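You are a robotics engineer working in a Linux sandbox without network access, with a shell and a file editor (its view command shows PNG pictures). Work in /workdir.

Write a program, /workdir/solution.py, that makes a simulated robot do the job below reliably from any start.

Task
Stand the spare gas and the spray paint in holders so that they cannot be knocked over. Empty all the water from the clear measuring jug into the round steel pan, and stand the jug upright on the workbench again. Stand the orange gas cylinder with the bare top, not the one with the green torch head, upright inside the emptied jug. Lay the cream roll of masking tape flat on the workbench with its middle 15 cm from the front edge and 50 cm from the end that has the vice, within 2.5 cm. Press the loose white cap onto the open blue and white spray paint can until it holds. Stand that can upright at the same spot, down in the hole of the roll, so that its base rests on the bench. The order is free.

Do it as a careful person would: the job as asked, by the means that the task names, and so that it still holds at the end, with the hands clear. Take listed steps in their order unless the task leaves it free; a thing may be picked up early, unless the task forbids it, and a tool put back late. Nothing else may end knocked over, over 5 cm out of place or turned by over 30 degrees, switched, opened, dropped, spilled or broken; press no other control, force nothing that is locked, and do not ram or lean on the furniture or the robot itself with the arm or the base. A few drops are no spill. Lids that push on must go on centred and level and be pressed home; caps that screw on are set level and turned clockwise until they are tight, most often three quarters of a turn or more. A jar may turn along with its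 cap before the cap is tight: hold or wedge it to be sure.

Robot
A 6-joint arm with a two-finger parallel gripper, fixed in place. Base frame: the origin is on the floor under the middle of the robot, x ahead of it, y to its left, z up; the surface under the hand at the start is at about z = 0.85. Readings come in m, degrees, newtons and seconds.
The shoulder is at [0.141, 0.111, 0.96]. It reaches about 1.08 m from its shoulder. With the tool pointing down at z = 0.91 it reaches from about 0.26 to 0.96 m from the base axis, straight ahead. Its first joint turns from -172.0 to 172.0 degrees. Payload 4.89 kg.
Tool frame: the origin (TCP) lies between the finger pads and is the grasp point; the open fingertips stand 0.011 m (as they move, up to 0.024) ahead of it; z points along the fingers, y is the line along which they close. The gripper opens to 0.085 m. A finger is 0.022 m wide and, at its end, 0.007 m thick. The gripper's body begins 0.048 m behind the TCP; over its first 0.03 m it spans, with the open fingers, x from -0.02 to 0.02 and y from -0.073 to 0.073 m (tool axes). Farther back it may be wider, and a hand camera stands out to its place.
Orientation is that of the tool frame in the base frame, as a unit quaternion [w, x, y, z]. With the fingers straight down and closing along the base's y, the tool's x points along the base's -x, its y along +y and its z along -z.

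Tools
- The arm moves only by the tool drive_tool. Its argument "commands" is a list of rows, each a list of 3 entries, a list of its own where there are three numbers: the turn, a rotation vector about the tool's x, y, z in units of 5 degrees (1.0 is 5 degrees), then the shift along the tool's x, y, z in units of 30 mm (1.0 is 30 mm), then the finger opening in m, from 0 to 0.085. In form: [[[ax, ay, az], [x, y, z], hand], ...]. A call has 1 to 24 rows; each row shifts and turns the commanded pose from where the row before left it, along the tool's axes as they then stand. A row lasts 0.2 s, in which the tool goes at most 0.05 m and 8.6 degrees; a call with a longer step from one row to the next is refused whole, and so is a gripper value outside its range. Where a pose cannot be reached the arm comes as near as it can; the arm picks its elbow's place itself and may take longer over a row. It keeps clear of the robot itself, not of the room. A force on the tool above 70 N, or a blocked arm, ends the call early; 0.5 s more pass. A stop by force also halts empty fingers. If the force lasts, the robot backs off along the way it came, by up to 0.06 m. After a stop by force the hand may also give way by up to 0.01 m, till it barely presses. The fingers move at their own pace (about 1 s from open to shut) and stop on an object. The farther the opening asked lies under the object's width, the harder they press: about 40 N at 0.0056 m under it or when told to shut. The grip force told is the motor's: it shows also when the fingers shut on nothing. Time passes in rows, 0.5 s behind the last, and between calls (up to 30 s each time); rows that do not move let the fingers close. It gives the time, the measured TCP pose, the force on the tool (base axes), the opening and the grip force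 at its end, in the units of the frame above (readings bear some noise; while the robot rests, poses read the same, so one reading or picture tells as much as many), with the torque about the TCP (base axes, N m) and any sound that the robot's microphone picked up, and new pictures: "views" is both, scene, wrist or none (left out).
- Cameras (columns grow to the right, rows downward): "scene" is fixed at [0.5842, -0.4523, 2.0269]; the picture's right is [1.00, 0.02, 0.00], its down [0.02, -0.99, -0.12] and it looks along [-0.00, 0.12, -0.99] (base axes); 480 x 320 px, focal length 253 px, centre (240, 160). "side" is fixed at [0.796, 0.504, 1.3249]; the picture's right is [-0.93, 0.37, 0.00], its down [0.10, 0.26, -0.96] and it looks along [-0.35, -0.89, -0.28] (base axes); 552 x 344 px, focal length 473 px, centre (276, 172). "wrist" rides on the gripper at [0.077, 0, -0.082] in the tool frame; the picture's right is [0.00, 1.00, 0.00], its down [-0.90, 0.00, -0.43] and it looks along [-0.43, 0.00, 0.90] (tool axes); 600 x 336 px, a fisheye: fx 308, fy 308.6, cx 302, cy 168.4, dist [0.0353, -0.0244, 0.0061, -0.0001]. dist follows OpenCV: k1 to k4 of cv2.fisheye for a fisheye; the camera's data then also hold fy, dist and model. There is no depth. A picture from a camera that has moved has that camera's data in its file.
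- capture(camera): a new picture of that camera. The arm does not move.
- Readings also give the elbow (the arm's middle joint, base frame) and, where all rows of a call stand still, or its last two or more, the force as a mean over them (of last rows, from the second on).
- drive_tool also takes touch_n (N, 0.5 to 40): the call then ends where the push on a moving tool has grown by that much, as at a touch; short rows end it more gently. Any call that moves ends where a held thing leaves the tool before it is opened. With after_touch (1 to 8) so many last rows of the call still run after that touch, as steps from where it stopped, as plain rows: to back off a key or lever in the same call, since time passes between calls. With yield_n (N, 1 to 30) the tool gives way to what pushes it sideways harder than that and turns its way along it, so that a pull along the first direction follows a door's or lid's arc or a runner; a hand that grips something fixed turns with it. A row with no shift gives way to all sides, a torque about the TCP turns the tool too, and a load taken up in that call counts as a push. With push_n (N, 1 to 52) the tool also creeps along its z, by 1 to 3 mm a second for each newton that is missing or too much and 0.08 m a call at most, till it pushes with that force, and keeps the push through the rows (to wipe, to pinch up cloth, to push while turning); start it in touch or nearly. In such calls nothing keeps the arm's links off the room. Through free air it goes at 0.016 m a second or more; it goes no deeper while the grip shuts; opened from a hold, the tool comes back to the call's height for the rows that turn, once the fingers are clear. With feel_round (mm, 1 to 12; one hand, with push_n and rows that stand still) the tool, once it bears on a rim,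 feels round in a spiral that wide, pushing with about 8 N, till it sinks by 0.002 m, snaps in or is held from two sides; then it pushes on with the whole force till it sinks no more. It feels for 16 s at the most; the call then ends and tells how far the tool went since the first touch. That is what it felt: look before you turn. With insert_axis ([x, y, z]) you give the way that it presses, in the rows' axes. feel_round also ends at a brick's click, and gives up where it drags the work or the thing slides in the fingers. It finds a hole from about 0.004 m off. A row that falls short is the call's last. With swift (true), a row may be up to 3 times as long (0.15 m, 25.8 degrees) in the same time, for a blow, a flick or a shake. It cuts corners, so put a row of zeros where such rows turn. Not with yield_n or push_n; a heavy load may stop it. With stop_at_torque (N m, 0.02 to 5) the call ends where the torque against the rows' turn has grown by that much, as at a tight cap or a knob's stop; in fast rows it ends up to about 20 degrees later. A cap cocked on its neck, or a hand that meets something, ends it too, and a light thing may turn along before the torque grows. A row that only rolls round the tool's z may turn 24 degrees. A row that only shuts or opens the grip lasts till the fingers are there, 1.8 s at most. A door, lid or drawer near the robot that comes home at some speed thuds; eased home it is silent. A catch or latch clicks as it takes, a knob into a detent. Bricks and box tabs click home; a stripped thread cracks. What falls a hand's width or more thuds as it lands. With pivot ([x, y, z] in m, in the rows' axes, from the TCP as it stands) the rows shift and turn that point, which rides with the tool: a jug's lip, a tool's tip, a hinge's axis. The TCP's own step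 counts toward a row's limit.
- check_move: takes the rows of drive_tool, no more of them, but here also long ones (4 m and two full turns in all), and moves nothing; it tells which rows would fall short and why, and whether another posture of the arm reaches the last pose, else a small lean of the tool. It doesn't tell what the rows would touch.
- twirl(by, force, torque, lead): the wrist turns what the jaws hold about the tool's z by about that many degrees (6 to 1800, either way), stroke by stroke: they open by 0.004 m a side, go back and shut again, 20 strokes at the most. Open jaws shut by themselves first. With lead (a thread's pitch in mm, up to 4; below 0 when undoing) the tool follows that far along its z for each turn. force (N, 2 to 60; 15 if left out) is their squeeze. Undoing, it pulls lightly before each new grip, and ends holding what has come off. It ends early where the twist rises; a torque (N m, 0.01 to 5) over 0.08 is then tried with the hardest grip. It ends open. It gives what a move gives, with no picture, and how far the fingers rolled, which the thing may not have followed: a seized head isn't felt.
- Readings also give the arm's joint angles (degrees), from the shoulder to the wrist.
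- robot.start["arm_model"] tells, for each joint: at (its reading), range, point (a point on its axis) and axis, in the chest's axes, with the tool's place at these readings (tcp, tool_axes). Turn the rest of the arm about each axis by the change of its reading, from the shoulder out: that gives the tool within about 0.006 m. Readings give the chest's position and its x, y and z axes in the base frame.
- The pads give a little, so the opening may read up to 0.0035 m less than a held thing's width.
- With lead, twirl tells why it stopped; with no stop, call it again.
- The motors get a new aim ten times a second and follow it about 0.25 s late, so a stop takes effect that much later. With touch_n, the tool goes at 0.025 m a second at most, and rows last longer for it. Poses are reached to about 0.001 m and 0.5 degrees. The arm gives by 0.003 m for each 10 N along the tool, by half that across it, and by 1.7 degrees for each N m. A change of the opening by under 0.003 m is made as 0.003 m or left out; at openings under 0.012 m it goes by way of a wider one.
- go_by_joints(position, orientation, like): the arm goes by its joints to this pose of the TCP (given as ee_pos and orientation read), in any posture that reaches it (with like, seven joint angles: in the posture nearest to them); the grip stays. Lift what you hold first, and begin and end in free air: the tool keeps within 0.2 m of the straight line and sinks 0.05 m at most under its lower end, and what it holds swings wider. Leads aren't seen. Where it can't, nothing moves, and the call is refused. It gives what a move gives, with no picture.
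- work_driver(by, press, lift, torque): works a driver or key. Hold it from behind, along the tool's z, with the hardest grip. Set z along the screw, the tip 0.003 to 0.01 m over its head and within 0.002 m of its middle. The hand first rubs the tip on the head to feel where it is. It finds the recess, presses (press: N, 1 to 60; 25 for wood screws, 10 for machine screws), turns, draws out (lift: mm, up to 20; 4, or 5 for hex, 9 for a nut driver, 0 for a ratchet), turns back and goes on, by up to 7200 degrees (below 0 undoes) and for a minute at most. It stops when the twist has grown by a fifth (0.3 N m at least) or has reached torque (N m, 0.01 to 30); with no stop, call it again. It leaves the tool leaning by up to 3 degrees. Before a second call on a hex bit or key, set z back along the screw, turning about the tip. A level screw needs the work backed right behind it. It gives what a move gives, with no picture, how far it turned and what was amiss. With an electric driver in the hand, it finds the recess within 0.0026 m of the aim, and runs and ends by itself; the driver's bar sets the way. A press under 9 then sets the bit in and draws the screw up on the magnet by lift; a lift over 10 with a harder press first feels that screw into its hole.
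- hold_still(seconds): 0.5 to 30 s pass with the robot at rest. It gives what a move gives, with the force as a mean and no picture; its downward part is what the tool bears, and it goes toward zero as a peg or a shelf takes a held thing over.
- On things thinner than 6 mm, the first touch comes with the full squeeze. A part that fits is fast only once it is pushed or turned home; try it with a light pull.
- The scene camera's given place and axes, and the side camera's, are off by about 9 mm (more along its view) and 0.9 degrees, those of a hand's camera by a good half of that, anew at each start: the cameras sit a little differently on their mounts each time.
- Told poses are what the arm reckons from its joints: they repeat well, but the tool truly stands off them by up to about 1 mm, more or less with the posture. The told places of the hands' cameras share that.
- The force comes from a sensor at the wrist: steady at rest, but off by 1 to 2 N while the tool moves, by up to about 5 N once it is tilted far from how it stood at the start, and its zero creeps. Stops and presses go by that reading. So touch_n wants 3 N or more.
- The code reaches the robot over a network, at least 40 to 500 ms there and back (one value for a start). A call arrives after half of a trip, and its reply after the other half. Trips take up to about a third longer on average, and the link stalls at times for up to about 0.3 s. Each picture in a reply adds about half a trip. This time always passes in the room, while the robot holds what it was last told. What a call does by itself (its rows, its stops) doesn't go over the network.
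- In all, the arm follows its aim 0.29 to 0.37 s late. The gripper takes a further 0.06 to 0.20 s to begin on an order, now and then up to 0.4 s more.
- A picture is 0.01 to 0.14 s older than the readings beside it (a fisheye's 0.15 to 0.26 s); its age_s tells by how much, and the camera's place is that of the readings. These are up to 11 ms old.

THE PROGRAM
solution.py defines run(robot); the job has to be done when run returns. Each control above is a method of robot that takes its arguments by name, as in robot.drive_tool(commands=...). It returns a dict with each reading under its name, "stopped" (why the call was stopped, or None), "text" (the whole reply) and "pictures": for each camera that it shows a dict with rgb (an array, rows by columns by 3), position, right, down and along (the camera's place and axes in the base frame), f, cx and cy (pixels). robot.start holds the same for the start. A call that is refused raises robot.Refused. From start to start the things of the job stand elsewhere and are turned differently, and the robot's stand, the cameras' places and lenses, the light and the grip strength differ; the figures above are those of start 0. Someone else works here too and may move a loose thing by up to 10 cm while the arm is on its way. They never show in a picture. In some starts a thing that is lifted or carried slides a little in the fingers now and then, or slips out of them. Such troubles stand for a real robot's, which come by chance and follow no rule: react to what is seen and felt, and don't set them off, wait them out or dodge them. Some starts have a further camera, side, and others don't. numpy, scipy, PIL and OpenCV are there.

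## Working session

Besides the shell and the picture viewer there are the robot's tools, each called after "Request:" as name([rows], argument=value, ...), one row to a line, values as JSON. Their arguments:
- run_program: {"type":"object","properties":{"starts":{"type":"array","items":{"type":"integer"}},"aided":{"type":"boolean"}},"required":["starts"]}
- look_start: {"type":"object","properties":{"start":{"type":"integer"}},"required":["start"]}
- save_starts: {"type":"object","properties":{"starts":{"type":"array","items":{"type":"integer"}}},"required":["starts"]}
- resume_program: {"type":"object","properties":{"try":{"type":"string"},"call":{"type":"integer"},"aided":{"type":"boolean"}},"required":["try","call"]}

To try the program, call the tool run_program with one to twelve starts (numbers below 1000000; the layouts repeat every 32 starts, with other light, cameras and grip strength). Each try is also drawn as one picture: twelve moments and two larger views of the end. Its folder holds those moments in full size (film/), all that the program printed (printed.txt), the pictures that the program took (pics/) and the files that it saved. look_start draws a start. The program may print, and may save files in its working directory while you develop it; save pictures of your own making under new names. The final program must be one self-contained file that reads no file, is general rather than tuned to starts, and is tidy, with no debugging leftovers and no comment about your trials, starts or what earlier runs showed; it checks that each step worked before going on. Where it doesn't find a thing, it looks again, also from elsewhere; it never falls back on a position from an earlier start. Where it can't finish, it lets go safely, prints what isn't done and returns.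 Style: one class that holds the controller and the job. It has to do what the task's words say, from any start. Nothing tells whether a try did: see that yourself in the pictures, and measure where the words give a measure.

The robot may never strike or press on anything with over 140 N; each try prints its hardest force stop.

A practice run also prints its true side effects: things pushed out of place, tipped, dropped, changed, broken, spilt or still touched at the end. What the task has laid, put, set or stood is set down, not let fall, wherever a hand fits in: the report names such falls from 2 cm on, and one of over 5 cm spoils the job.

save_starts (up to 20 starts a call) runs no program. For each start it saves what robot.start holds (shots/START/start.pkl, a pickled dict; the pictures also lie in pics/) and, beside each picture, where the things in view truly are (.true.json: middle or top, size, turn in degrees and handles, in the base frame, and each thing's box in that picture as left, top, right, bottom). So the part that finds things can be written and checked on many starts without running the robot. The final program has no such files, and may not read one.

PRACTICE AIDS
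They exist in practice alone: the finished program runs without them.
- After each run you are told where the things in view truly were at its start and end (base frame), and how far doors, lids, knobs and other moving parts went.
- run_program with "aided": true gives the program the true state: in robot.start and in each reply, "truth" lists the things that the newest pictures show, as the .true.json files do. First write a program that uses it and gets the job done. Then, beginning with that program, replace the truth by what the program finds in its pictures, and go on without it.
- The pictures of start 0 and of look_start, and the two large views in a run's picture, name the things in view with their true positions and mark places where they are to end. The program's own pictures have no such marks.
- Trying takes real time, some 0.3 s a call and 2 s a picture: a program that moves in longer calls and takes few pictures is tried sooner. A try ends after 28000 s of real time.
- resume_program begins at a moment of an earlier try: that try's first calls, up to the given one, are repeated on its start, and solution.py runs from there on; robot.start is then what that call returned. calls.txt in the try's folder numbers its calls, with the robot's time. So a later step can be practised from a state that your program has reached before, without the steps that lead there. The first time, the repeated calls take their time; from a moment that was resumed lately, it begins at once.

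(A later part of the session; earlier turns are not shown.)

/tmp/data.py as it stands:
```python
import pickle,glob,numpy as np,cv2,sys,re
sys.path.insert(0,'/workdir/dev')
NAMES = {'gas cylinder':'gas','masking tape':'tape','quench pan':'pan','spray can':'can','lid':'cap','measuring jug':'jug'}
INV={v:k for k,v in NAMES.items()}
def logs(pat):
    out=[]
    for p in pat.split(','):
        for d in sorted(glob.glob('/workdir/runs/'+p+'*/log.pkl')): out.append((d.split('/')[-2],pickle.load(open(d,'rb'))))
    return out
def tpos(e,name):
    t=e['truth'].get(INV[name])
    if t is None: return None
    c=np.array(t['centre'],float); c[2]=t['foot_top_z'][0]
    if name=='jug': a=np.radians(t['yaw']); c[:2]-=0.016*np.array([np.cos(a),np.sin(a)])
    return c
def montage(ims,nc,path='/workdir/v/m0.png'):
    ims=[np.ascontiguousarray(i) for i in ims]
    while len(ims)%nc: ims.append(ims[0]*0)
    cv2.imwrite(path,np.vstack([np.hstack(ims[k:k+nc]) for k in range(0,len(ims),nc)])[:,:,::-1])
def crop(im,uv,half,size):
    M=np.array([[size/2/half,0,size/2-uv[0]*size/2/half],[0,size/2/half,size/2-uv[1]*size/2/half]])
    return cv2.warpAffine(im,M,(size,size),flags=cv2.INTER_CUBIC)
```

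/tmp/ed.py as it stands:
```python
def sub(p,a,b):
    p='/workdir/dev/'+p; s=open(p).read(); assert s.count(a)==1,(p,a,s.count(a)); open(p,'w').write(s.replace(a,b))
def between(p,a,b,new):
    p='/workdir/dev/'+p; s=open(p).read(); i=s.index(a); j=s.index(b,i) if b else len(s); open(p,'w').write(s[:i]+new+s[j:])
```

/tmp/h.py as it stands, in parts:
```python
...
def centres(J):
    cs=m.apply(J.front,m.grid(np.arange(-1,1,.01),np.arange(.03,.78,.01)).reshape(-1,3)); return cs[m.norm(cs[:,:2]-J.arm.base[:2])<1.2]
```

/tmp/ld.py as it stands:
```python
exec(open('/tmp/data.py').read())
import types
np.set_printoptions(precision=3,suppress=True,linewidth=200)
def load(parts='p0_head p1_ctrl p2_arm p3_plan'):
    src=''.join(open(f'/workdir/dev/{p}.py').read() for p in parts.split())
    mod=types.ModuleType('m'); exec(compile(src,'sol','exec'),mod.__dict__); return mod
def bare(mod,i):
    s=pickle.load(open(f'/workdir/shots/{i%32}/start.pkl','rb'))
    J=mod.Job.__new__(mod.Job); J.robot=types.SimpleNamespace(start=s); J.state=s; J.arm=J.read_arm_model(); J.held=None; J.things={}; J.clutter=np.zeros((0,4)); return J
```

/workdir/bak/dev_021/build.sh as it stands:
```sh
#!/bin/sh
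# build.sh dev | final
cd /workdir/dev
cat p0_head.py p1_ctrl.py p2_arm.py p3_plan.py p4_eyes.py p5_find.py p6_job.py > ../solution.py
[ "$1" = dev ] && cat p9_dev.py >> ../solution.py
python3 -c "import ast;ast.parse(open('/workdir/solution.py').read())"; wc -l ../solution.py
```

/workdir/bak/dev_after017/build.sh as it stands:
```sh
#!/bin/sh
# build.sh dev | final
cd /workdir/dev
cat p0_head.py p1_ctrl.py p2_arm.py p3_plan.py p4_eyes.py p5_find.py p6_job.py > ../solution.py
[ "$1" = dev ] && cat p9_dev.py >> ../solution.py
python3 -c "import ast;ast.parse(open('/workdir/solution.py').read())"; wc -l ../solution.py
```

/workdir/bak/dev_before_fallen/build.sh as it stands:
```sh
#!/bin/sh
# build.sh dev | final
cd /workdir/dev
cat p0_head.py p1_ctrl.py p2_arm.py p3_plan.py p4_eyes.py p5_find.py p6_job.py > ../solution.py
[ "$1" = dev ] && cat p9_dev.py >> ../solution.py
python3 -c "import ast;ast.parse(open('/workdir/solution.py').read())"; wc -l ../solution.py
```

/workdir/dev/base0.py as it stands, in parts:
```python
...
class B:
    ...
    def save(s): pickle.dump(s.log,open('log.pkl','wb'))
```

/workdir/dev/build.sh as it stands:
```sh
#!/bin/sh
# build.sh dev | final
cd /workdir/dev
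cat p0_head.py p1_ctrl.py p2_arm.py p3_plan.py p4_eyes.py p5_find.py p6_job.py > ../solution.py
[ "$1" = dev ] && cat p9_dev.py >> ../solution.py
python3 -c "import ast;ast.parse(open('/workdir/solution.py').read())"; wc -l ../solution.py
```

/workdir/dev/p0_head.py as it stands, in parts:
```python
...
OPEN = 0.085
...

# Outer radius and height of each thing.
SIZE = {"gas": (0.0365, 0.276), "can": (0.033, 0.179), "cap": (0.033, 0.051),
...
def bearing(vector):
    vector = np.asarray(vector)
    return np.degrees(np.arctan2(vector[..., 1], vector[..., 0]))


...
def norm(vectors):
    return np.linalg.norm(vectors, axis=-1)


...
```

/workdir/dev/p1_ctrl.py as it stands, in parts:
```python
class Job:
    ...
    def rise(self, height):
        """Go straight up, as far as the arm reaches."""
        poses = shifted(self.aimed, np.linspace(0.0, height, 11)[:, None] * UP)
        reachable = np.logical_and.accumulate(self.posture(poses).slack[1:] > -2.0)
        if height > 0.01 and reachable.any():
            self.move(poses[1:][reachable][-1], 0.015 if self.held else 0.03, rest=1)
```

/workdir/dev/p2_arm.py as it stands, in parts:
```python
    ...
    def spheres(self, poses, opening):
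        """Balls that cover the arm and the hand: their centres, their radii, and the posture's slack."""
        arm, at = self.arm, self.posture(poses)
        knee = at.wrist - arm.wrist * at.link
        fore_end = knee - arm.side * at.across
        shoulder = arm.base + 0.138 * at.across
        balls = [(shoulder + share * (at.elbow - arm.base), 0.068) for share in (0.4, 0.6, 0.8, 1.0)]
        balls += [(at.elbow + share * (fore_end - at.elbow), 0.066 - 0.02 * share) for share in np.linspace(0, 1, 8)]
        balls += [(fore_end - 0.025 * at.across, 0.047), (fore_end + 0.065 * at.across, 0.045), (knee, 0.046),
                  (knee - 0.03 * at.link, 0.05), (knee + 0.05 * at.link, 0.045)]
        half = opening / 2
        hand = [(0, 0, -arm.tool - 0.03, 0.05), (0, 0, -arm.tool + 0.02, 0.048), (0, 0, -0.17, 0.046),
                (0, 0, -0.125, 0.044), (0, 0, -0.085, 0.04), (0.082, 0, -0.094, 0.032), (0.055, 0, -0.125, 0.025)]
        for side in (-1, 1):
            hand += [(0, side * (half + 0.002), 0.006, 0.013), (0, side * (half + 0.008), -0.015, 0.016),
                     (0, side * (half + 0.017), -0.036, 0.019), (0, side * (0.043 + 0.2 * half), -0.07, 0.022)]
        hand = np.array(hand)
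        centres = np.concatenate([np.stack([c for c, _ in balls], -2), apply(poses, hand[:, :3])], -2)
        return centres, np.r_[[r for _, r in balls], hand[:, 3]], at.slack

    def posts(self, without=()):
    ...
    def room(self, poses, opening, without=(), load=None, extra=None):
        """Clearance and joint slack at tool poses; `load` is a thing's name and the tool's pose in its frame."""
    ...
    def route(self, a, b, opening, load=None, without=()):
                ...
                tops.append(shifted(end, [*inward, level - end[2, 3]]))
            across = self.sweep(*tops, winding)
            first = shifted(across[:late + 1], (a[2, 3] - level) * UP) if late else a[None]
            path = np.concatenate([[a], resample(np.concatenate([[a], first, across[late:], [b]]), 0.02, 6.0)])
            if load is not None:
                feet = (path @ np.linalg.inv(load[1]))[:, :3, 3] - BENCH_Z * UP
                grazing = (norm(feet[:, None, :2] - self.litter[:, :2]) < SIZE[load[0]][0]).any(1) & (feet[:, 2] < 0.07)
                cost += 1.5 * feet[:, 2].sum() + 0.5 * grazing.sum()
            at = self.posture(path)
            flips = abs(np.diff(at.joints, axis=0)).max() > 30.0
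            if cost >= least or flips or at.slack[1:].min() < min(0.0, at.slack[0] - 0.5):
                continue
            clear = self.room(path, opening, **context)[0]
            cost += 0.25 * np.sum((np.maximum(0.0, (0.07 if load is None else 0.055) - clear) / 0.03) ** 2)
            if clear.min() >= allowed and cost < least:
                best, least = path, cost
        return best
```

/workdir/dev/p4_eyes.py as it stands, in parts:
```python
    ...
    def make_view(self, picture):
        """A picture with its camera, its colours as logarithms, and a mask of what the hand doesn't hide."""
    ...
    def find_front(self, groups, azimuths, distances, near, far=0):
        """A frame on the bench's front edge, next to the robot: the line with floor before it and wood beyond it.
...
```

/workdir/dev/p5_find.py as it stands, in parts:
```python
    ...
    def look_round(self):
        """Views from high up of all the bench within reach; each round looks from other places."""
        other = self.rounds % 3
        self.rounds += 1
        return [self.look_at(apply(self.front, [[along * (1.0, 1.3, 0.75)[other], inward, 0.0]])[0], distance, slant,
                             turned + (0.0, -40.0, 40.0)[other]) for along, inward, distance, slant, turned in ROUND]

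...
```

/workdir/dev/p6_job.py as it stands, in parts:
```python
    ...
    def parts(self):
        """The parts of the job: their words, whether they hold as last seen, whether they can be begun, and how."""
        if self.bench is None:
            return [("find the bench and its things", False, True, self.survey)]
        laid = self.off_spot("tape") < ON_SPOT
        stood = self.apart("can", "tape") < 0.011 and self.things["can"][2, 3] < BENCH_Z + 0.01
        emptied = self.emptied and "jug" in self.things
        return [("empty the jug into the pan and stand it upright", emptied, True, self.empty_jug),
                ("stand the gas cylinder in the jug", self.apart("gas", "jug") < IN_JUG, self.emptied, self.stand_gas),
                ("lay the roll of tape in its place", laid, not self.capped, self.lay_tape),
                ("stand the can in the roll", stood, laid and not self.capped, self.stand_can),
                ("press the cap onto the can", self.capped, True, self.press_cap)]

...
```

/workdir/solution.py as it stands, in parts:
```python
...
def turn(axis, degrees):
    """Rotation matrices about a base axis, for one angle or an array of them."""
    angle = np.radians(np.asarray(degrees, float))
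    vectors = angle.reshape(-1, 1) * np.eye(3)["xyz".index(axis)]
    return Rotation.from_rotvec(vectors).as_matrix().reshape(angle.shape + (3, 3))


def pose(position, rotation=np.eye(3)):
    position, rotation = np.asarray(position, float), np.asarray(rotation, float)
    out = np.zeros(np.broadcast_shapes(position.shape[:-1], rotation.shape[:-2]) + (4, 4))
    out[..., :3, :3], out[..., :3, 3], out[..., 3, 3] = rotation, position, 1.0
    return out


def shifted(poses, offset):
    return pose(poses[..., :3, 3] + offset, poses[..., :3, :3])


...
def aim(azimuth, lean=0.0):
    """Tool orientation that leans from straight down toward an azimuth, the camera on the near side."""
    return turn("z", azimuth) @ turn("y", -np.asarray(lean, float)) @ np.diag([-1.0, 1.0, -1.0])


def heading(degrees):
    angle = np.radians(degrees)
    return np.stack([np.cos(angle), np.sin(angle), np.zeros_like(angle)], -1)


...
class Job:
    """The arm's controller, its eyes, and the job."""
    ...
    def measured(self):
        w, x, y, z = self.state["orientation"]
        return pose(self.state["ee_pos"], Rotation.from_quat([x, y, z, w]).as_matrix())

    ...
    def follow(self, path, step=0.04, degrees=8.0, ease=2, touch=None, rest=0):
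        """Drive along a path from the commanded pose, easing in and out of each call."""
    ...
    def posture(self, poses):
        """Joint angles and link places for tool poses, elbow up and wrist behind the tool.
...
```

```bash
cd /workdir && dev/build.sh final >/dev/null && cat >> solution.py <<'E'


def run(robot):
    import re, pickle
    job = Job(robot)
    now = job.measured()
    job.follow(np.array([pose(job.arm.base, turn("z", a)) @ shifted(now, -job.arm.base) for a in np.linspace(0, -60 - job.posture(now).joints[0], 12)[1:]]), 0.03, rest=2)
    out = []
    for sign in (-1, 1):
        for lean in (0, 30):
            for radius in (0.3, 0.4, 0.5, 0.65, 0.8):
                for z in (0.9, 1.05, 1.2, 1.3, 1.4):
                    def at(pan):
                        p = job.arm.base + radius * heading(pan) + job.arm.side * heading(pan + 90)
                        return pose([p[0], p[1], z], aim(pan, lean))
                    pans = sign * np.r_[0, 45, 80, 86 + 2.0 * np.arange(21)]
                    poses = np.array([at(p) for p in pans])
                    steps = np.linalg.inv(np.concatenate([[job.aimed], poses[:-1]])) @ poses
                    turns = Rotation.from_matrix(steps[:, :3, :3]).as_rotvec(degrees=True) / 5.0
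                    rows = [[t.tolist(), s.tolist(), 0.085] for t, s in zip(turns, steps[:, :3, 3] / 0.03)]
                    try: text = robot.check_move(commands=rows)["text"]
                    except robot.Refused as e: text = "REF " + str(e)
                    out.append((sign, lean, radius, z, pans, poses, text))
    pickle.dump((out, robot.start["arm_model"], job.arm), open("probe.pkl", "wb"))
    raise SystemError("probe only")
E
```

```text
(no output)
```

Request:
run_program(starts=[332], aided=true)

```text
start 332: the program crashed; ended at 42 s after 101 calls; force stops 0; side effects: none; picture: runs/029_start332/film.png
truly, at the start (base frame, m): measuring jug middle [0.62, -0.23, 0.922], turned 84.0 degrees; quench pan middle [0.534, -0.705, 0.9], turned -131.0 degrees; workbench top top [0.813, -0.318, 0.85], turned -135.0 degrees; gas cylinder middle [0.77, -0.044, 0.988], turned 5.0 degrees; masking tape middle [0.272, -0.788, 0.862], turned 155.0 degrees; spray can middle [0.431, -0.312, 0.939], turned 33.0 degrees; vice jaw middle [0.028, -0.551, 0.92], slid to 0.0 (shut 0.0, open 0.08); vice screw bar middle [-0.025, -0.498, 0.896], turned to 0.0 degrees (shut 0.0, open 200.0); lid middle [0.212, -0.453, 0.876], turned -135.0 degrees
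truly, at the end (base frame, m): measuring jug middle [0.62, -0.23, 0.922], turned 84.0 degrees; quench pan middle [0.534, -0.705, 0.9], turned -131.0 degrees; workbench top top [0.813, -0.318, 0.85], turned -135.0 degrees; gas cylinder middle [0.77, -0.044, 0.988], turned 5.0 degrees; masking tape middle [0.272, -0.788, 0.862], turned 155.0 degrees; spray can middle [0.431, -0.312, 0.939], turned 33.0 degrees; lid middle [0.212, -0.453, 0.876], turned -135.0 degrees
truly, parts that move: vice jaw slides from 0 (shut) to 80 (open) mm: 0 at the start, 0 to 0 on the way, 0 at the end; vice screw bar turns from 0 (shut) to 200 (open) degrees: 0 at the start, 0 to 0 on the way, 0 at the end
Traceback (most recent call last):
  File "solution.py", line 1450, in run
    raise SystemError("probe only")
SystemError: probe only
```

```bash
cd /workdir && cat > /tmp/pr.py <<'E'
exec(open('/tmp/ld.py').read())
import re
m=load('p0_head p1_ctrl p2_arm p3_plan p4_eyes p5_find p6_job')
J=m.Job(types.SimpleNamespace(start=pickle.load(open('/workdir/shots/332/start.pkl','rb'))))
out,_,arm=pickle.load(open(sorted(glob.glob('/workdir/runs/*start332/probe.pkl'))[-1],'rb'))
last=None; D=[]
for sign,lean,r,z,pans,poses,text in out:
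    if (sign,lean,r)!=last: print(); print(sign,lean,r,end=': '); last=(sign,lean,r)
    g=re.search(r'row (\d+): ([^;]*)',text); j=J.posture(poses[3]).joints
    if not g: print(f'ok({j[1]:.0f},{j[2]:.0f})' if 'REF' not in text else 'REF',end=' '); continue
    k=int(g.group(1))-1; body='body' in g.group(2)
    print(f"{pans[k]:.0f}{'' if body else '*'}({j[1]:.0f},{j[2]:.0f})",end=' ')
    if body and k>2: D.append((poses[k-1],poses[k]))
pickle.dump(D,open('/tmp/D.pkl','wb'))
E
python3 /tmp/pr.py
```

```text
-1 0 0.3: -110(-16,142) -110(-26,124) -108(-25,101) -80(-20,82) -94(-12,59) 
-1 0 0.4: -110(-1,129) -110(-11,114) -110(-12,92) -92(-8,74) -88(1,49) 
-1 0 0.5: -116(12,115) -116(3,101) -114(2,80) -100(6,60) -102(16,29) 
-1 0 0.65: -112(29,90) -110(23,76) -110(23,53) -114(32,23) -0*(39,0) 
-1 0 0.8: ok(49,55) -124(47,37) -0*(55,0) -0*(50,0) -0*(46,0) 
-1 30 0.3: -0(-24,161) ok(-44,142) ok(-43,120) -94(-38,103) -86(-31,84) 
-1 30 0.4: -110(-4,150) -110(-24,135) -110(-28,114) -100(-25,98) -80(-20,79) 
-1 30 0.5: -112(9,136) -108(-8,124) -108(-14,106) -104(-12,90) -90(-8,71) 
-1 30 0.65: -110(24,113) -116(12,103) -116(7,86) -116(8,71) -106(13,48) 
-1 30 0.8: -118(40,85) -114(31,76) -112(28,58) -114(32,37) -0*(45,0) 
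1 0 0.3: 80(-16,142) 45(-26,124) 45(-25,101) 45(-20,82) 86(-12,59) 
1 0 0.4: 118(-1,129) 88(-11,114) 86(-12,92) 100(-8,74) 120(1,49) 
1 0 0.5: ok(12,115) 126(3,101) 124(2,80) ok(6,60) ok(16,29) 
1 0 0.65: ok(29,90) ok(23,76) ok(23,53) ok(32,23) 0*(39,0) 
1 0 0.8: ok(49,55) ok(47,37) 0*(55,0) 0*(50,0) 0*(46,0) 
1 30 0.3: 0(-24,161) 45(-44,142) 45(-43,120) 45(-38,103) 45(-31,84) 
1 30 0.4: 110(-4,150) 45(-24,135) 45(-28,114) 45(-25,98) 45(-20,79) 
1 30 0.5: ok(9,136) 98(-8,124) 80(-14,106) 86(-12,90) 100(-8,71) 
1 30 0.65: ok(24,113) ok(12,103) ok(7,86) ok(8,71) ok(13,48) 
1 30 0.8: ok(40,85) ok(31,76) ok(28,58) ok(32,37) 0*(45,0) 
```

```bash
cd /workdir && cat > /tmp/pf.py <<'E'
exec(open('/tmp/ld.py').read())
import re
from scipy.optimize import differential_evolution as de
m=load('p0_head p1_ctrl p2_arm p3_plan p4_eyes p5_find p6_job')
J=m.Job(types.SimpleNamespace(start=pickle.load(open('/workdir/shots/332/start.pkl','rb'))))
out,_,arm=pickle.load(open(sorted(glob.glob('/workdir/runs/*start332/probe.pkl'))[-1],'rb'))
OK=[];BAD=[];TAG=[]
for sign,lean,r,z,pans,poses,text in out:
    g=re.search(r'row (\d+): ([^;]*)',text)
    if not g: OK+=list(poses[::3])+[poses[-1]]; continue
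    k=int(g.group(1))-1
    if 'body' in g.group(2) and k>0:
        OK+=list(poses[:k][::-1][::4]); 
        if k>3: BAD.append(poses[k]); TAG.append((lean,r,z,pans[k]))
s=J.robot.start; T=J.measured(); OK.append(m.shifted(T,[0.001,0,.012])); BAD.append(m.shifted(T,[0.002,0,.025])); TAG.append('s')
C0,R,_=J.spheres(np.array(OK),.085); C1,_,_=J.spheres(np.array(BAD),.085)
def seg(C,a,b):
    t=np.clip((C-a)@(b-a)/((b-a)@(b-a)),0,1); return m.norm(C-a-t[...,None]*(b-a))
def cl(C,p):
    d=seg(C,np.r_[p[0:2],.9],np.r_[p[0:2],2.0])-p[2]-R
    if len(p)>3: d=np.minimum(d,seg(C,p[3:6],p[6:9])-p[9]-R)
    return d.min(-1)
def loss(p): return (np.maximum(0,-cl(C0,p))**2).sum()+(np.maximum(0,cl(C1,p))**2).sum()
B=[(-.4,.2),(-.4,.2),(0,.1)]
for b in (B,B+[(-.4,.4),(-.5,.3),(1.1,1.9)]*2+[(0,.15)]):
    r=de(loss,b,seed=1,maxiter=250,popsize=12,tol=1e-4); p=r.x
    print(p,r.fun,'ok min',cl(C0,p).min().round(3),'bad max',np.sort(cl(C1,p))[-8:],[TAG[i] for i in np.argsort(cl(C1,p))[-4:]])
print(J.arm.base,s['chest position'])
E
python3 /tmp/pf.py; grep -h -o '"chest position": *\[[^]]*\]' -r runs/02*/calls.txt | head -1; python3 - <<'E'
import pickle,glob,numpy as np
A=[]
for f in glob.glob('/workdir/shots/*/start.pkl'):
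    s=pickle.load(open(f,'rb')); A.append(np.r_[s['chest position'],s['arm_model']['point'][0],s['joint angles'][0]])
A=np.array(A); print(A.min(0).round(3),A.max(0).round(3))
E
```

```text
[-0.054 -0.143  0.011] 0.018871422071849803 ok min -0.025 bad max [0.018 0.022 0.035 0.04  0.043 0.048 0.051 0.052] [(0, 0.4, 1.3, np.float64(-92.0)), (30, 0.5, 1.4, np.float64(-90.0)), (0, 0.4, 1.4, np.float64(-88.0)), (0, 0.8, 1.05, np.float64(-124.0))]
[-0.091 -0.161  0.024 -0.048  0.103  1.596 -0.022 -0.13   1.49   0.028] 0.0017574059739058332 ok min -0.009 bad max [0.002 0.002 0.003 0.009 0.012 0.012 0.019 0.02 ] [(0, 0.4, 0.9, np.float64(-110.0)), (0, 0.4, 1.05, np.float64(-110.0)), (30, 0.5, 1.05, np.float64(-108.0)), (30, 0.5, 1.2, np.float64(-108.0))]
[ 0.06 -0.    0.96] [-0.0001, -0.0002, 0.9601]
[-0.000e+00 -0.000e+00  9.600e-01  6.000e-02  0.000e+00  0.000e+00
 -1.066e+02] [ 0.    0.    0.96  0.06  0.    0.   -5.  ]
```

```bash
cd /workdir && python3 - <<'E'
s=open('/tmp/pf.py').read()
s=s.replace("if k>3: BAD.append","if k>3 and abs(pans[k])<107: BAD.append")
s=s[:s.index('B=[(')]+'''
B=[(-.15,0),(-.22,-.1),(0,.06)]
for seed in (1,2,3):
    r=de(loss,B+[(-.3,.3),(-.4,.3),(1.3,1.9)]*2+[(0,.15)],seed=seed,maxiter=400,popsize=14,tol=1e-5); p=r.x
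    print(p,round(r.fun,5),'ok min',cl(C0,p).min().round(3),'bad',np.sort(cl(C1,p))[[0,-3,-2,-1]],'start',cl(C1,p)[-1].round(3),cl(C0,p)[-1].round(3))
'''
exec(s)
E
```

```text
[-0.089 -0.15   0.006 -0.023 -0.132  1.481 -0.005 -0.138  1.525  0.022] 1e-05 ok min -0.002 bad [-0.006  0.001  0.001  0.002] start -0.003 0.002
[-0.082 -0.151  0.006 -0.023 -0.132  1.482 -0.005 -0.14   1.529  0.022] 1e-05 ok min -0.002 bad [-0.006  0.001  0.001  0.001] start -0.003 0.002
[-0.095 -0.151  0.009 -0.004 -0.138  1.527 -0.023 -0.132  1.481  0.022] 1e-05 ok min -0.002 bad [-0.006  0.001  0.001  0.001] start -0.003 0.002
```

```bash
cd /workdir && python3 - <<'E'
from PIL import Image
import glob,json,numpy as np
# scene/side pictures that show the head of the mast
best=[]
for f in glob.glob('shots/*/pics/000_s*.json'):
    if 'true' in f: continue
    c=json.load(open(f)); p=np.array([-.05,-.1,1.55])-c['position']
    z=p@c['along']
    if z<.3: continue
    u=c['f']*(p@c['right'])/z+c['cx']; v=c['f']*(p@c['down'])/z+c['cy']
    best.append((min(u,2*c['cx']-u,v,2*c['cy']-v),f,u,v))
best.sort(reverse=True); W=Image.new('RGB',(1200,300))
for i,(d,f,u,v) in enumerate(best[:4]):
    W.paste(Image.open(f.replace('json','png')).convert('RGB').crop((int(u)-80,int(v)-60,int(u)+80,int(v)+100)).resize((300,300)),(300*i,0))
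W.save('v/m0.png'); print([(int(b[0]),b[1]) for b in best[:4]])
E
```

```text
[(29, 'shots/412/pics/000_side.json'), (23, 'shots/334/pics/000_side.json'), (-2, 'shots/427/pics/000_scene.json'), (-4, 'shots/30/pics/000_side.json')]
```

View /workdir/v/m0.png

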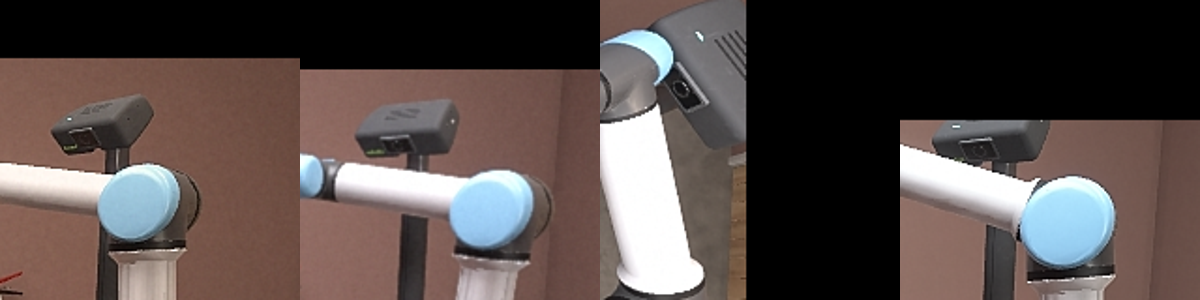

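```bash
cd /workdir && cat /tmp/ed.py | head -20; python3 - <<'E'
exec(open('/tmp/ed.py').read())
sub('p0_head','''# Outer radius and height of each thing.''','''# The mast on the robot's stand, as balls: the pole and its head.
MAST = np.array([*([-0.089, -0.15, level, 0.014] for level in np.arange(1.0, 1.5, 0.04)),
                 [-0.023, -0.132, 1.481, 0.028], [-0.005, -0.138, 1.525, 0.028], [-0.07, -0.16, 1.52, 0.04]])

# Outer radius and height of each thing.''')
sub('p2_arm','''        """Balls that cover the arm and the hand: their centres, their radii, and the posture's slack."""''',
'''        """Balls that cover the arm and the hand: their centres and radii, and the slack left with the mast."""''')
sub('p2_arm','''        return centres, np.r_[[r for _, r in balls], hand[:, 3]], at.slack
''','''        radii = np.r_[[r for _, r in balls], hand[:, 3]]
        from_mast = np.min([(norm(centres[..., :14, :] - ball[:3]) - radii[:14]).min(-1) - ball[3] for ball in MAST], 0)
        return centres, radii, np.minimum(at.slack, 500.0 * from_mast)
''')
between('p2_arm','''            at = self.posture(path)
            flips''','''                best, least = path, cost''','''            if cost >= least or abs(np.diff(self.posture(path).joints, axis=0)).max() > 30.0:
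                continue
            clear, slack = self.room(path, opening, **context)
            cost += 0.25 * np.sum((np.maximum(0.0, (0.07 if load is None else 0.055) - clear) / 0.03) ** 2)
            if clear.min() >= allowed and slack[1:].min() >= min(0.0, slack[0] - 0.5) and cost < least:
''')
sub('p1_ctrl','self.posture(poses).slack[1:] > -2.0','self.spheres(poses, OPEN)[2][1:] > -2.0')
E
tail -22 dev/p2_arm.py; cat > /tmp/t1.py <<'E'
s=open('/tmp/pf.py').read(); exec(s[:s.index('def seg')])
a,b=J.spheres(np.array(OK),.085)[2],J.spheres(np.array(BAD),.085)[2]; a0=J.posture(np.array(OK)).slack
print('bad max slack',b.max().round(1),'ok poses lost',((a<0)&(a0>0)).sum(),'of',(a0>0).sum())
import time
class Stop(Exception): pass
worst=[]
for f in sorted(glob.glob('/workdir/shots/*/start.pkl')):
    s=pickle.load(open(f,'rb')); J=m.Job(types.SimpleNamespace(start=s))
    sc=[J.make_view(s['pictures']['scene'])]; wr=[J.make_view(s['pictures']['wrist'])]
    J.front=J.find_front([sc,wr],np.arange(-105.0,106.0,3.0),np.arange(0.12,0.6,0.01),15,45)
    s0=J.spheres(J.aimed,.085)[2]; lo=[]
    def follow(path,*a,**k): lo.append(J.spheres(path,.085)[2][3:].min()); J.aimed=path[-1]
    J.follow=follow; J.look=lambda *a:None
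    t=time.time()
    try:
        for _ in range(3): J.look_round()
    except RuntimeError as e: print(f,e,len(lo),s0)
    worst.append((round(float(min(lo or [0])),1),round(float(s0),1),f.split('/')[3],round(time.time()-t,1),round(float(m.bearing(J.front[:3,1])))))
print(sorted(worst)[:8],len(worst),max(w[3] for w in worst),sorted(w[4] for w in worst)[:3],sorted(w[4] for w in worst)[-8:])
E
python3 /tmp/t1.py
```

```text
def sub(p,a,b):
    p='/workdir/dev/'+p; s=open(p).read(); assert s.count(a)==1,(p,a,s.count(a)); open(p,'w').write(s.replace(a,b))
def between(p,a,b,new):
    p='/workdir/dev/'+p; s=open(p).read(); i=s.index(a); j=s.index(b,i) if b else len(s); open(p,'w').write(s[:i]+new+s[j:])
            tops = []
            for end in (a, b):
                outward = end[:2, 3] - self.arm.base[:2]
                inward = -outward / norm(outward) * np.clip(norm(outward) - 0.5, 0.0, draw)
                tops.append(shifted(end, [*inward, level - end[2, 3]]))
            across = self.sweep(*tops, winding)
            first = shifted(across[:late + 1], (a[2, 3] - level) * UP) if late else a[None]
            path = np.concatenate([[a], resample(np.concatenate([[a], first, across[late:], [b]]), 0.02, 6.0)])
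            if load is not None:
                feet = (path @ np.linalg.inv(load[1]))[:, :3, 3] - BENCH_Z * UP
                grazing = (norm(feet[:, None, :2] - self.litter[:, :2]) < SIZE[load[0]][0]).any(1) & (feet[:, 2] < 0.07)
                cost += 1.5 * feet[:, 2].sum() + 0.5 * grazing.sum()
            at = self.posture(path)
            flips = abs(np.diff(at.joints, axis=0)).max() > 30.0
            if cost >= least or flips or at.slack[1:].min() < min(0.0, at.slack[0] - 0.5):
                continue
            clear = self.room(path, opening, **context)[0]
            cost += 0.25 * np.sum((np.maximum(0.0, (0.07 if load is None else 0.055) - clear) / 0.03) ** 2)
            if clear.min() >= allowed and cost < least:
                best, least = path, cost
        return best

bad max slack 48.0 ok poses lost 0 of 269
[(0.0, 53.1, '27', 0.1, -45), (0.1, 32.7, '432', 0.1, -45), (0.5, 53.1, '426', 0.1, -45), (1.0, 32.4, '409', 0.1, -39), (1.0, 53.0, '410', 0.1, -42), (1.1, 42.5, '427', 0.1, -45), (1.1, 53.0, '1', 0.1, -45), (1.8, 32.5, '417', 0.1, -39)] 75 0.1 [-48, -48, -48] [-39, -36, -36, -36, -33, 6, 9, 9]Traceback (most recent call last):
  File "<stdin>", line 2, in <module>
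  File "<string>", line 2, in sub
FileNotFoundError: [Errno 2] No such file or directory: '/workdir/dev/p0_head'
```

```bash
cd /workdir && ls runs/024_start333/pics | grep png | tr '\n' ' ' | sed 's/_wrist.png//g'; echo; sed -n '135,215p' runs/024_start333/calls.txt | awk '{printf "%s:%s:%s ", $1,$2,substr($4,1,1)}'
```

```text
000_scene.png 000_side.png 000 001_scene.png 002 004 007 009 012 014 017 020 022 025 027 030 031_scene.png 052 054 073_scene.png 102 104 107 109 111 130 134 136 138 153 155 157 159 167 173 175 177 179 193 195 197 207 212 214 216 218 220 223 227 229 231 233 236 238 242 244 246 248 251 253 257 259 261 263 266 268 272 274 276 278 281 283 287 289 291 293 295 298 300 302 
135:350.0:d 136:350.1:c 137:351.6:d 138:355.5:d 139:356.8:d 140:360.0:d 141:360.1:c 142:363.6:d 143:363.7:c 144:367.8:d 145:367.9:c 146:370.3:d 147:370.4:c 148:371.9:d 149:375.7:d 150:376.9:h 151:379.1:d 152:381.5:d 153:386.7:d 154:390.8:d 155:395.3:d 156:397.5:d 157:400.2:d 158:403.6:d 159:403.7:c 160:408.8:d 161:408.8:c 162:413.5:d 163:413.5:c 164:425.7:d 165:427.9:d 166:432.2:d 167:433.4:h 168:435.4:d 169:437.4:d 170:440.9:d 171:444.2:d 172:444.3:c 173:448.7:d 174:452.1:d 175:455.6:d 176:455.7:c 177:458.9:d 178:459.0:c 179:462.4:d 180:462.5:c 181:465.3:d 182:465.4:c 183:468.8:d 184:468.9:c 185:472.7:d 186:472.8:c 187:479.7:d 188:483.1:d 189:486.8:d 190:486.9:c 191:490.5:d 192:490.6:c 193:494.0:d 194:494.1:c 195:496.9:d 196:497.0:c 197:499.4:d 198:499.5:c 199:501.9:d 200:502.0:c 201:509.0:d 202:512.2:d 203:515.5:d 204:515.6:c 205:518.4:d 206:518.5:c 207:521.5:d 208:521.6:c 209:524.0:d 210:524.1:c 211:527.3:d 212:527.3:c 213:530.6:d 214:530.6:c 215:537.2:d 
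```

```bash
cd /workdir && sed -i "s#p='/workdir/dev/'+p;#p='/workdir/dev/'+p.replace('.py','')+'.py';#" /tmp/ed.py && python3 - <<'E'
exec(open('/tmp/ed.py').read())
sub('p0_head','''# Outer radius and height of each thing.''','''# The mast on the robot's stand, as balls: the pole and its head.
MAST = np.array([*([-0.089, -0.15, level, 0.014] for level in np.arange(1.0, 1.5, 0.04)),
                 [-0.023, -0.132, 1.481, 0.028], [-0.005, -0.138, 1.525, 0.028], [-0.07, -0.16, 1.52, 0.04]])

# Outer radius and height of each thing.''')
sub('p2_arm','''        """Balls that cover the arm and the hand: their centres, their radii, and the posture's slack."""''',
'''        """Balls that cover the arm and the hand: their centres and radii, and the slack left beside the mast."""''')
sub('p2_arm','''        return centres, np.r_[[r for _, r in balls], hand[:, 3]], at.slack
''','''        radii = np.r_[[r for _, r in balls], hand[:, 3]]
        from_mast = np.min([(norm(centres[..., :17, :] - ball[:3]) - radii[:17]).min(-1) - ball[3] for ball in MAST], 0)
        return centres, radii, np.minimum(at.slack, 500.0 * from_mast)
''')
between('p2_arm','''            at = self.posture(path)
            flips''','''                best, least = path, cost''','''            if cost >= least or abs(np.diff(self.posture(path).joints, axis=0)).max() > 30.0:
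                continue
            clear, slack = self.room(path, opening, **context)
            cost += 0.25 * np.sum((np.maximum(0.0, (0.07 if load is None else 0.055) - clear) / 0.03) ** 2)
            if clear.min() >= allowed and slack[1:].min() >= min(0.0, slack[0] - 0.5) and cost < least:
''')
sub('p1_ctrl','self.posture(poses).slack[1:] > -2.0','self.spheres(poses, OPEN)[2][1:] > -2.0')
E
python3 /tmp/t1.py; python3 - <<'E'
from PIL import Image
import json,numpy as np
W=Image.new('RGB',(1440,536))
for i,n in enumerate((175,179,193,195,197,207)):
    W.paste(Image.open(f'/workdir/runs/024_start333/pics/{n}_wrist.png').convert('RGB').resize((480,268)),(480*(i%3),268*(i//3)))
    print(n,json.load(open(f'/workdir/runs/024_start333/pics/{n}_wrist.json'))['position'])
W.save('/workdir/v/m0.png')
E
```

```text
bad max slack -1.5 ok poses lost 13 of 269
[(0.0, 34.3, '27', 0.5, -45), (0.1, 5.5, '432', 0.3, -45), (0.5, 17.5, '426', 0.3, -45), (1.0, 32.4, '409', 0.3, -39), (1.0, 42.8, '410', 0.3, -42), (1.1, -4.0, '427', 0.3, -45), (1.1, 38.0, '1', 0.3, -45), (1.8, 18.6, '435', 0.4, -45)] 75 0.5 [-48, -48, -48] [-39, -36, -36, -36, -33, 6, 9, 9]
175 [0.2762, -0.4854, 1.1179]
179 [0.3194, -0.4582, 1.0216]
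193 [0.3249, -0.6162, 1.118]
195 [0.3022, -0.5131, 1.1185]
197 [0.2498, -0.5207, 1.1181]
207 [0.2751, -0.5064, 1.1183]
```

View /workdir/v/m0.png

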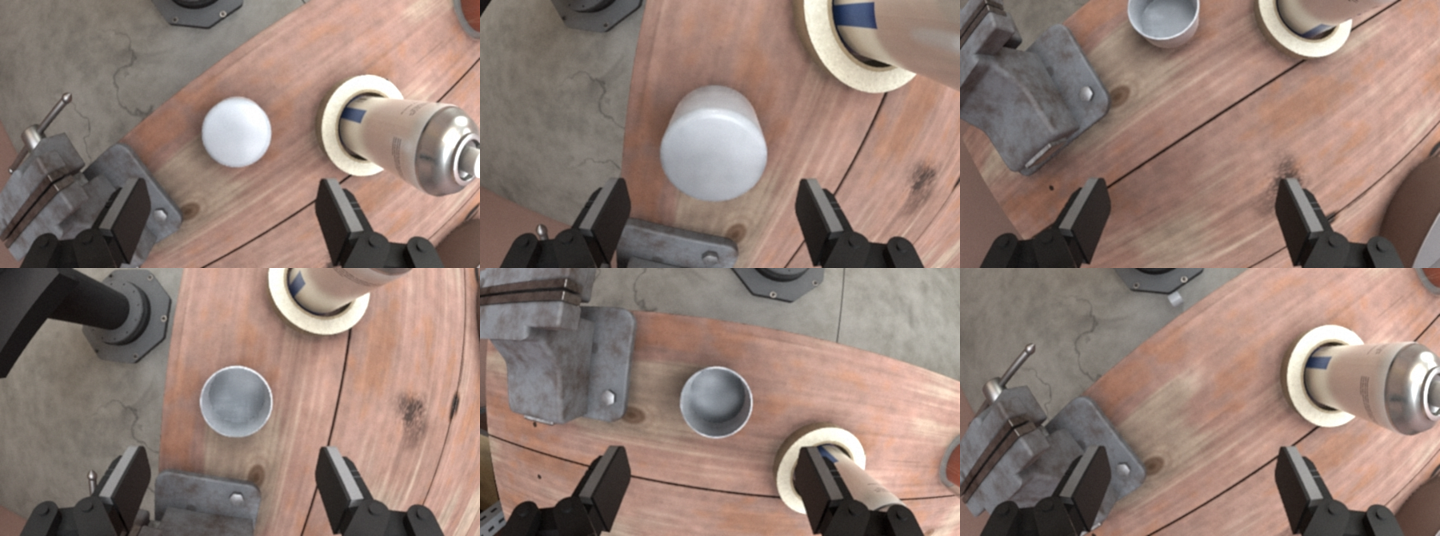

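```bash
cd /workdir; for f in runs/0{1[3-9],2[0-2]}_start*/out.txt; do grep -q "SLIP cap" $f && { echo "== $f"; grep -A3 "SLIP cap" $f | grep -v Trouble | cut -c1-170; }; done 2>/dev/null | head -40; grep -h "weigh cap" runs/022*/out.txt | head -4; python3 - <<'E'
import pickle,glob
for f in sorted(glob.glob('/workdir/runs/022*/log.pkl'))[:5]:
    L=pickle.load(open(f,'rb')); print([(e['held'],e['opening']) for e in L if e['held'] in('cap','can')])
E
```

```text
== runs/014_start5/out.txt
      SLIP cap 383.2 [ 0.211 -0.523  1.057] ['follow', 'travel', 'carry', 'press_cap', 'attempt', 'run']
       383.2 ['heard: thud'] [0.1, 0.1, -0.2]
   [35] 391.2 locate/recover cap [0.2111, -0.515, 0.85] e1.73 c0.77 err 0.1
== runs/017_start100/out.txt
      SLIP cap 1669.9 [ 0.248 -0.505  0.878] ['follow', 'lay', 'take', 'take_for', 'press_cap', 'attempt']
   [233] 1683.0 locate cap [0.2275, -0.4882, 0.85] e1.78 c0.79 err 0.5
   [234] 1690.0 locate/press_cap can [0.3883, -0.3201, 0.85] e0.85 c0.69 err 1.3
== runs/019_start103/out.txt
      SLIP cap 904.2 [ 0.59  -0.294  0.866] ['follow', 'raise_up', 'locate', '<lambda>', 'attempt', 'recover']
   [56] 912.0 locate/press_cap cap [0.614, -0.2934, 0.85] e1.48 c0.79 err 1.0
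   [57] 917.2 stays/approach/take cap [0.614, -0.2934, 0.85] e1.36 c0.79 err 1.0
== runs/020_start202/out.txt
      SLIP cap 383.1 [ 0.177 -0.488  1.017] ['follow', 'travel', 'carry', 'press_cap', 'attempt', 'run']
       383.1 ['heard: thud'] [0.4, -0.1, -0.6]
   [40] 390.9 locate cap NOT FOUND
== runs/022_start230/out.txt
      SLIP cap 428.4 [ 0.31  -0.601  1.054] ['follow', 'travel', 'carry', 'press_cap', 'attempt', 'run']
       428.4 ['heard: thud'] [-0.1, -0.7, -0.2]
   [35] 437.0 locate cap [0.3077, -0.6072, 0.85] e1.67 c0.77 err 0.4
== runs/022_start305/out.txt
      SLIP cap 385.3 [ 0.496 -0.152  1.053] ['follow', 'travel', 'carry', 'press_cap', 'attempt', 'run']
       385.3 ['heard: thud'] [-0.1, -0.6, -0.3]
   [33] 393.8 locate cap NOT FOUND
      weigh cap 4.4 grip 41.0
      weigh cap 4.2 grip 33.1
      weigh cap 3.9 grip 24.8
      weigh cap 5.0 grip 24.1
[('can', 0.066), ('cap', 0.0652)]
[('can', 0.0661), ('cap', 0.0652)]
[('can', 0.0656), ('cap', 0.0652)]
[('can', 0.0659), ('cap', 0.0651)]
[('can', 0.0655), ('cap', 0.0652)]
```

```bash
cd /workdir && python3 - <<'E'
exec(open('/tmp/ed.py').read())
sub('p6_job','"find the bench and its things", False','"the whole job, from finding the bench on", False')
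E
dev/build.sh dev
```

```text
1486 ../solution.py
```

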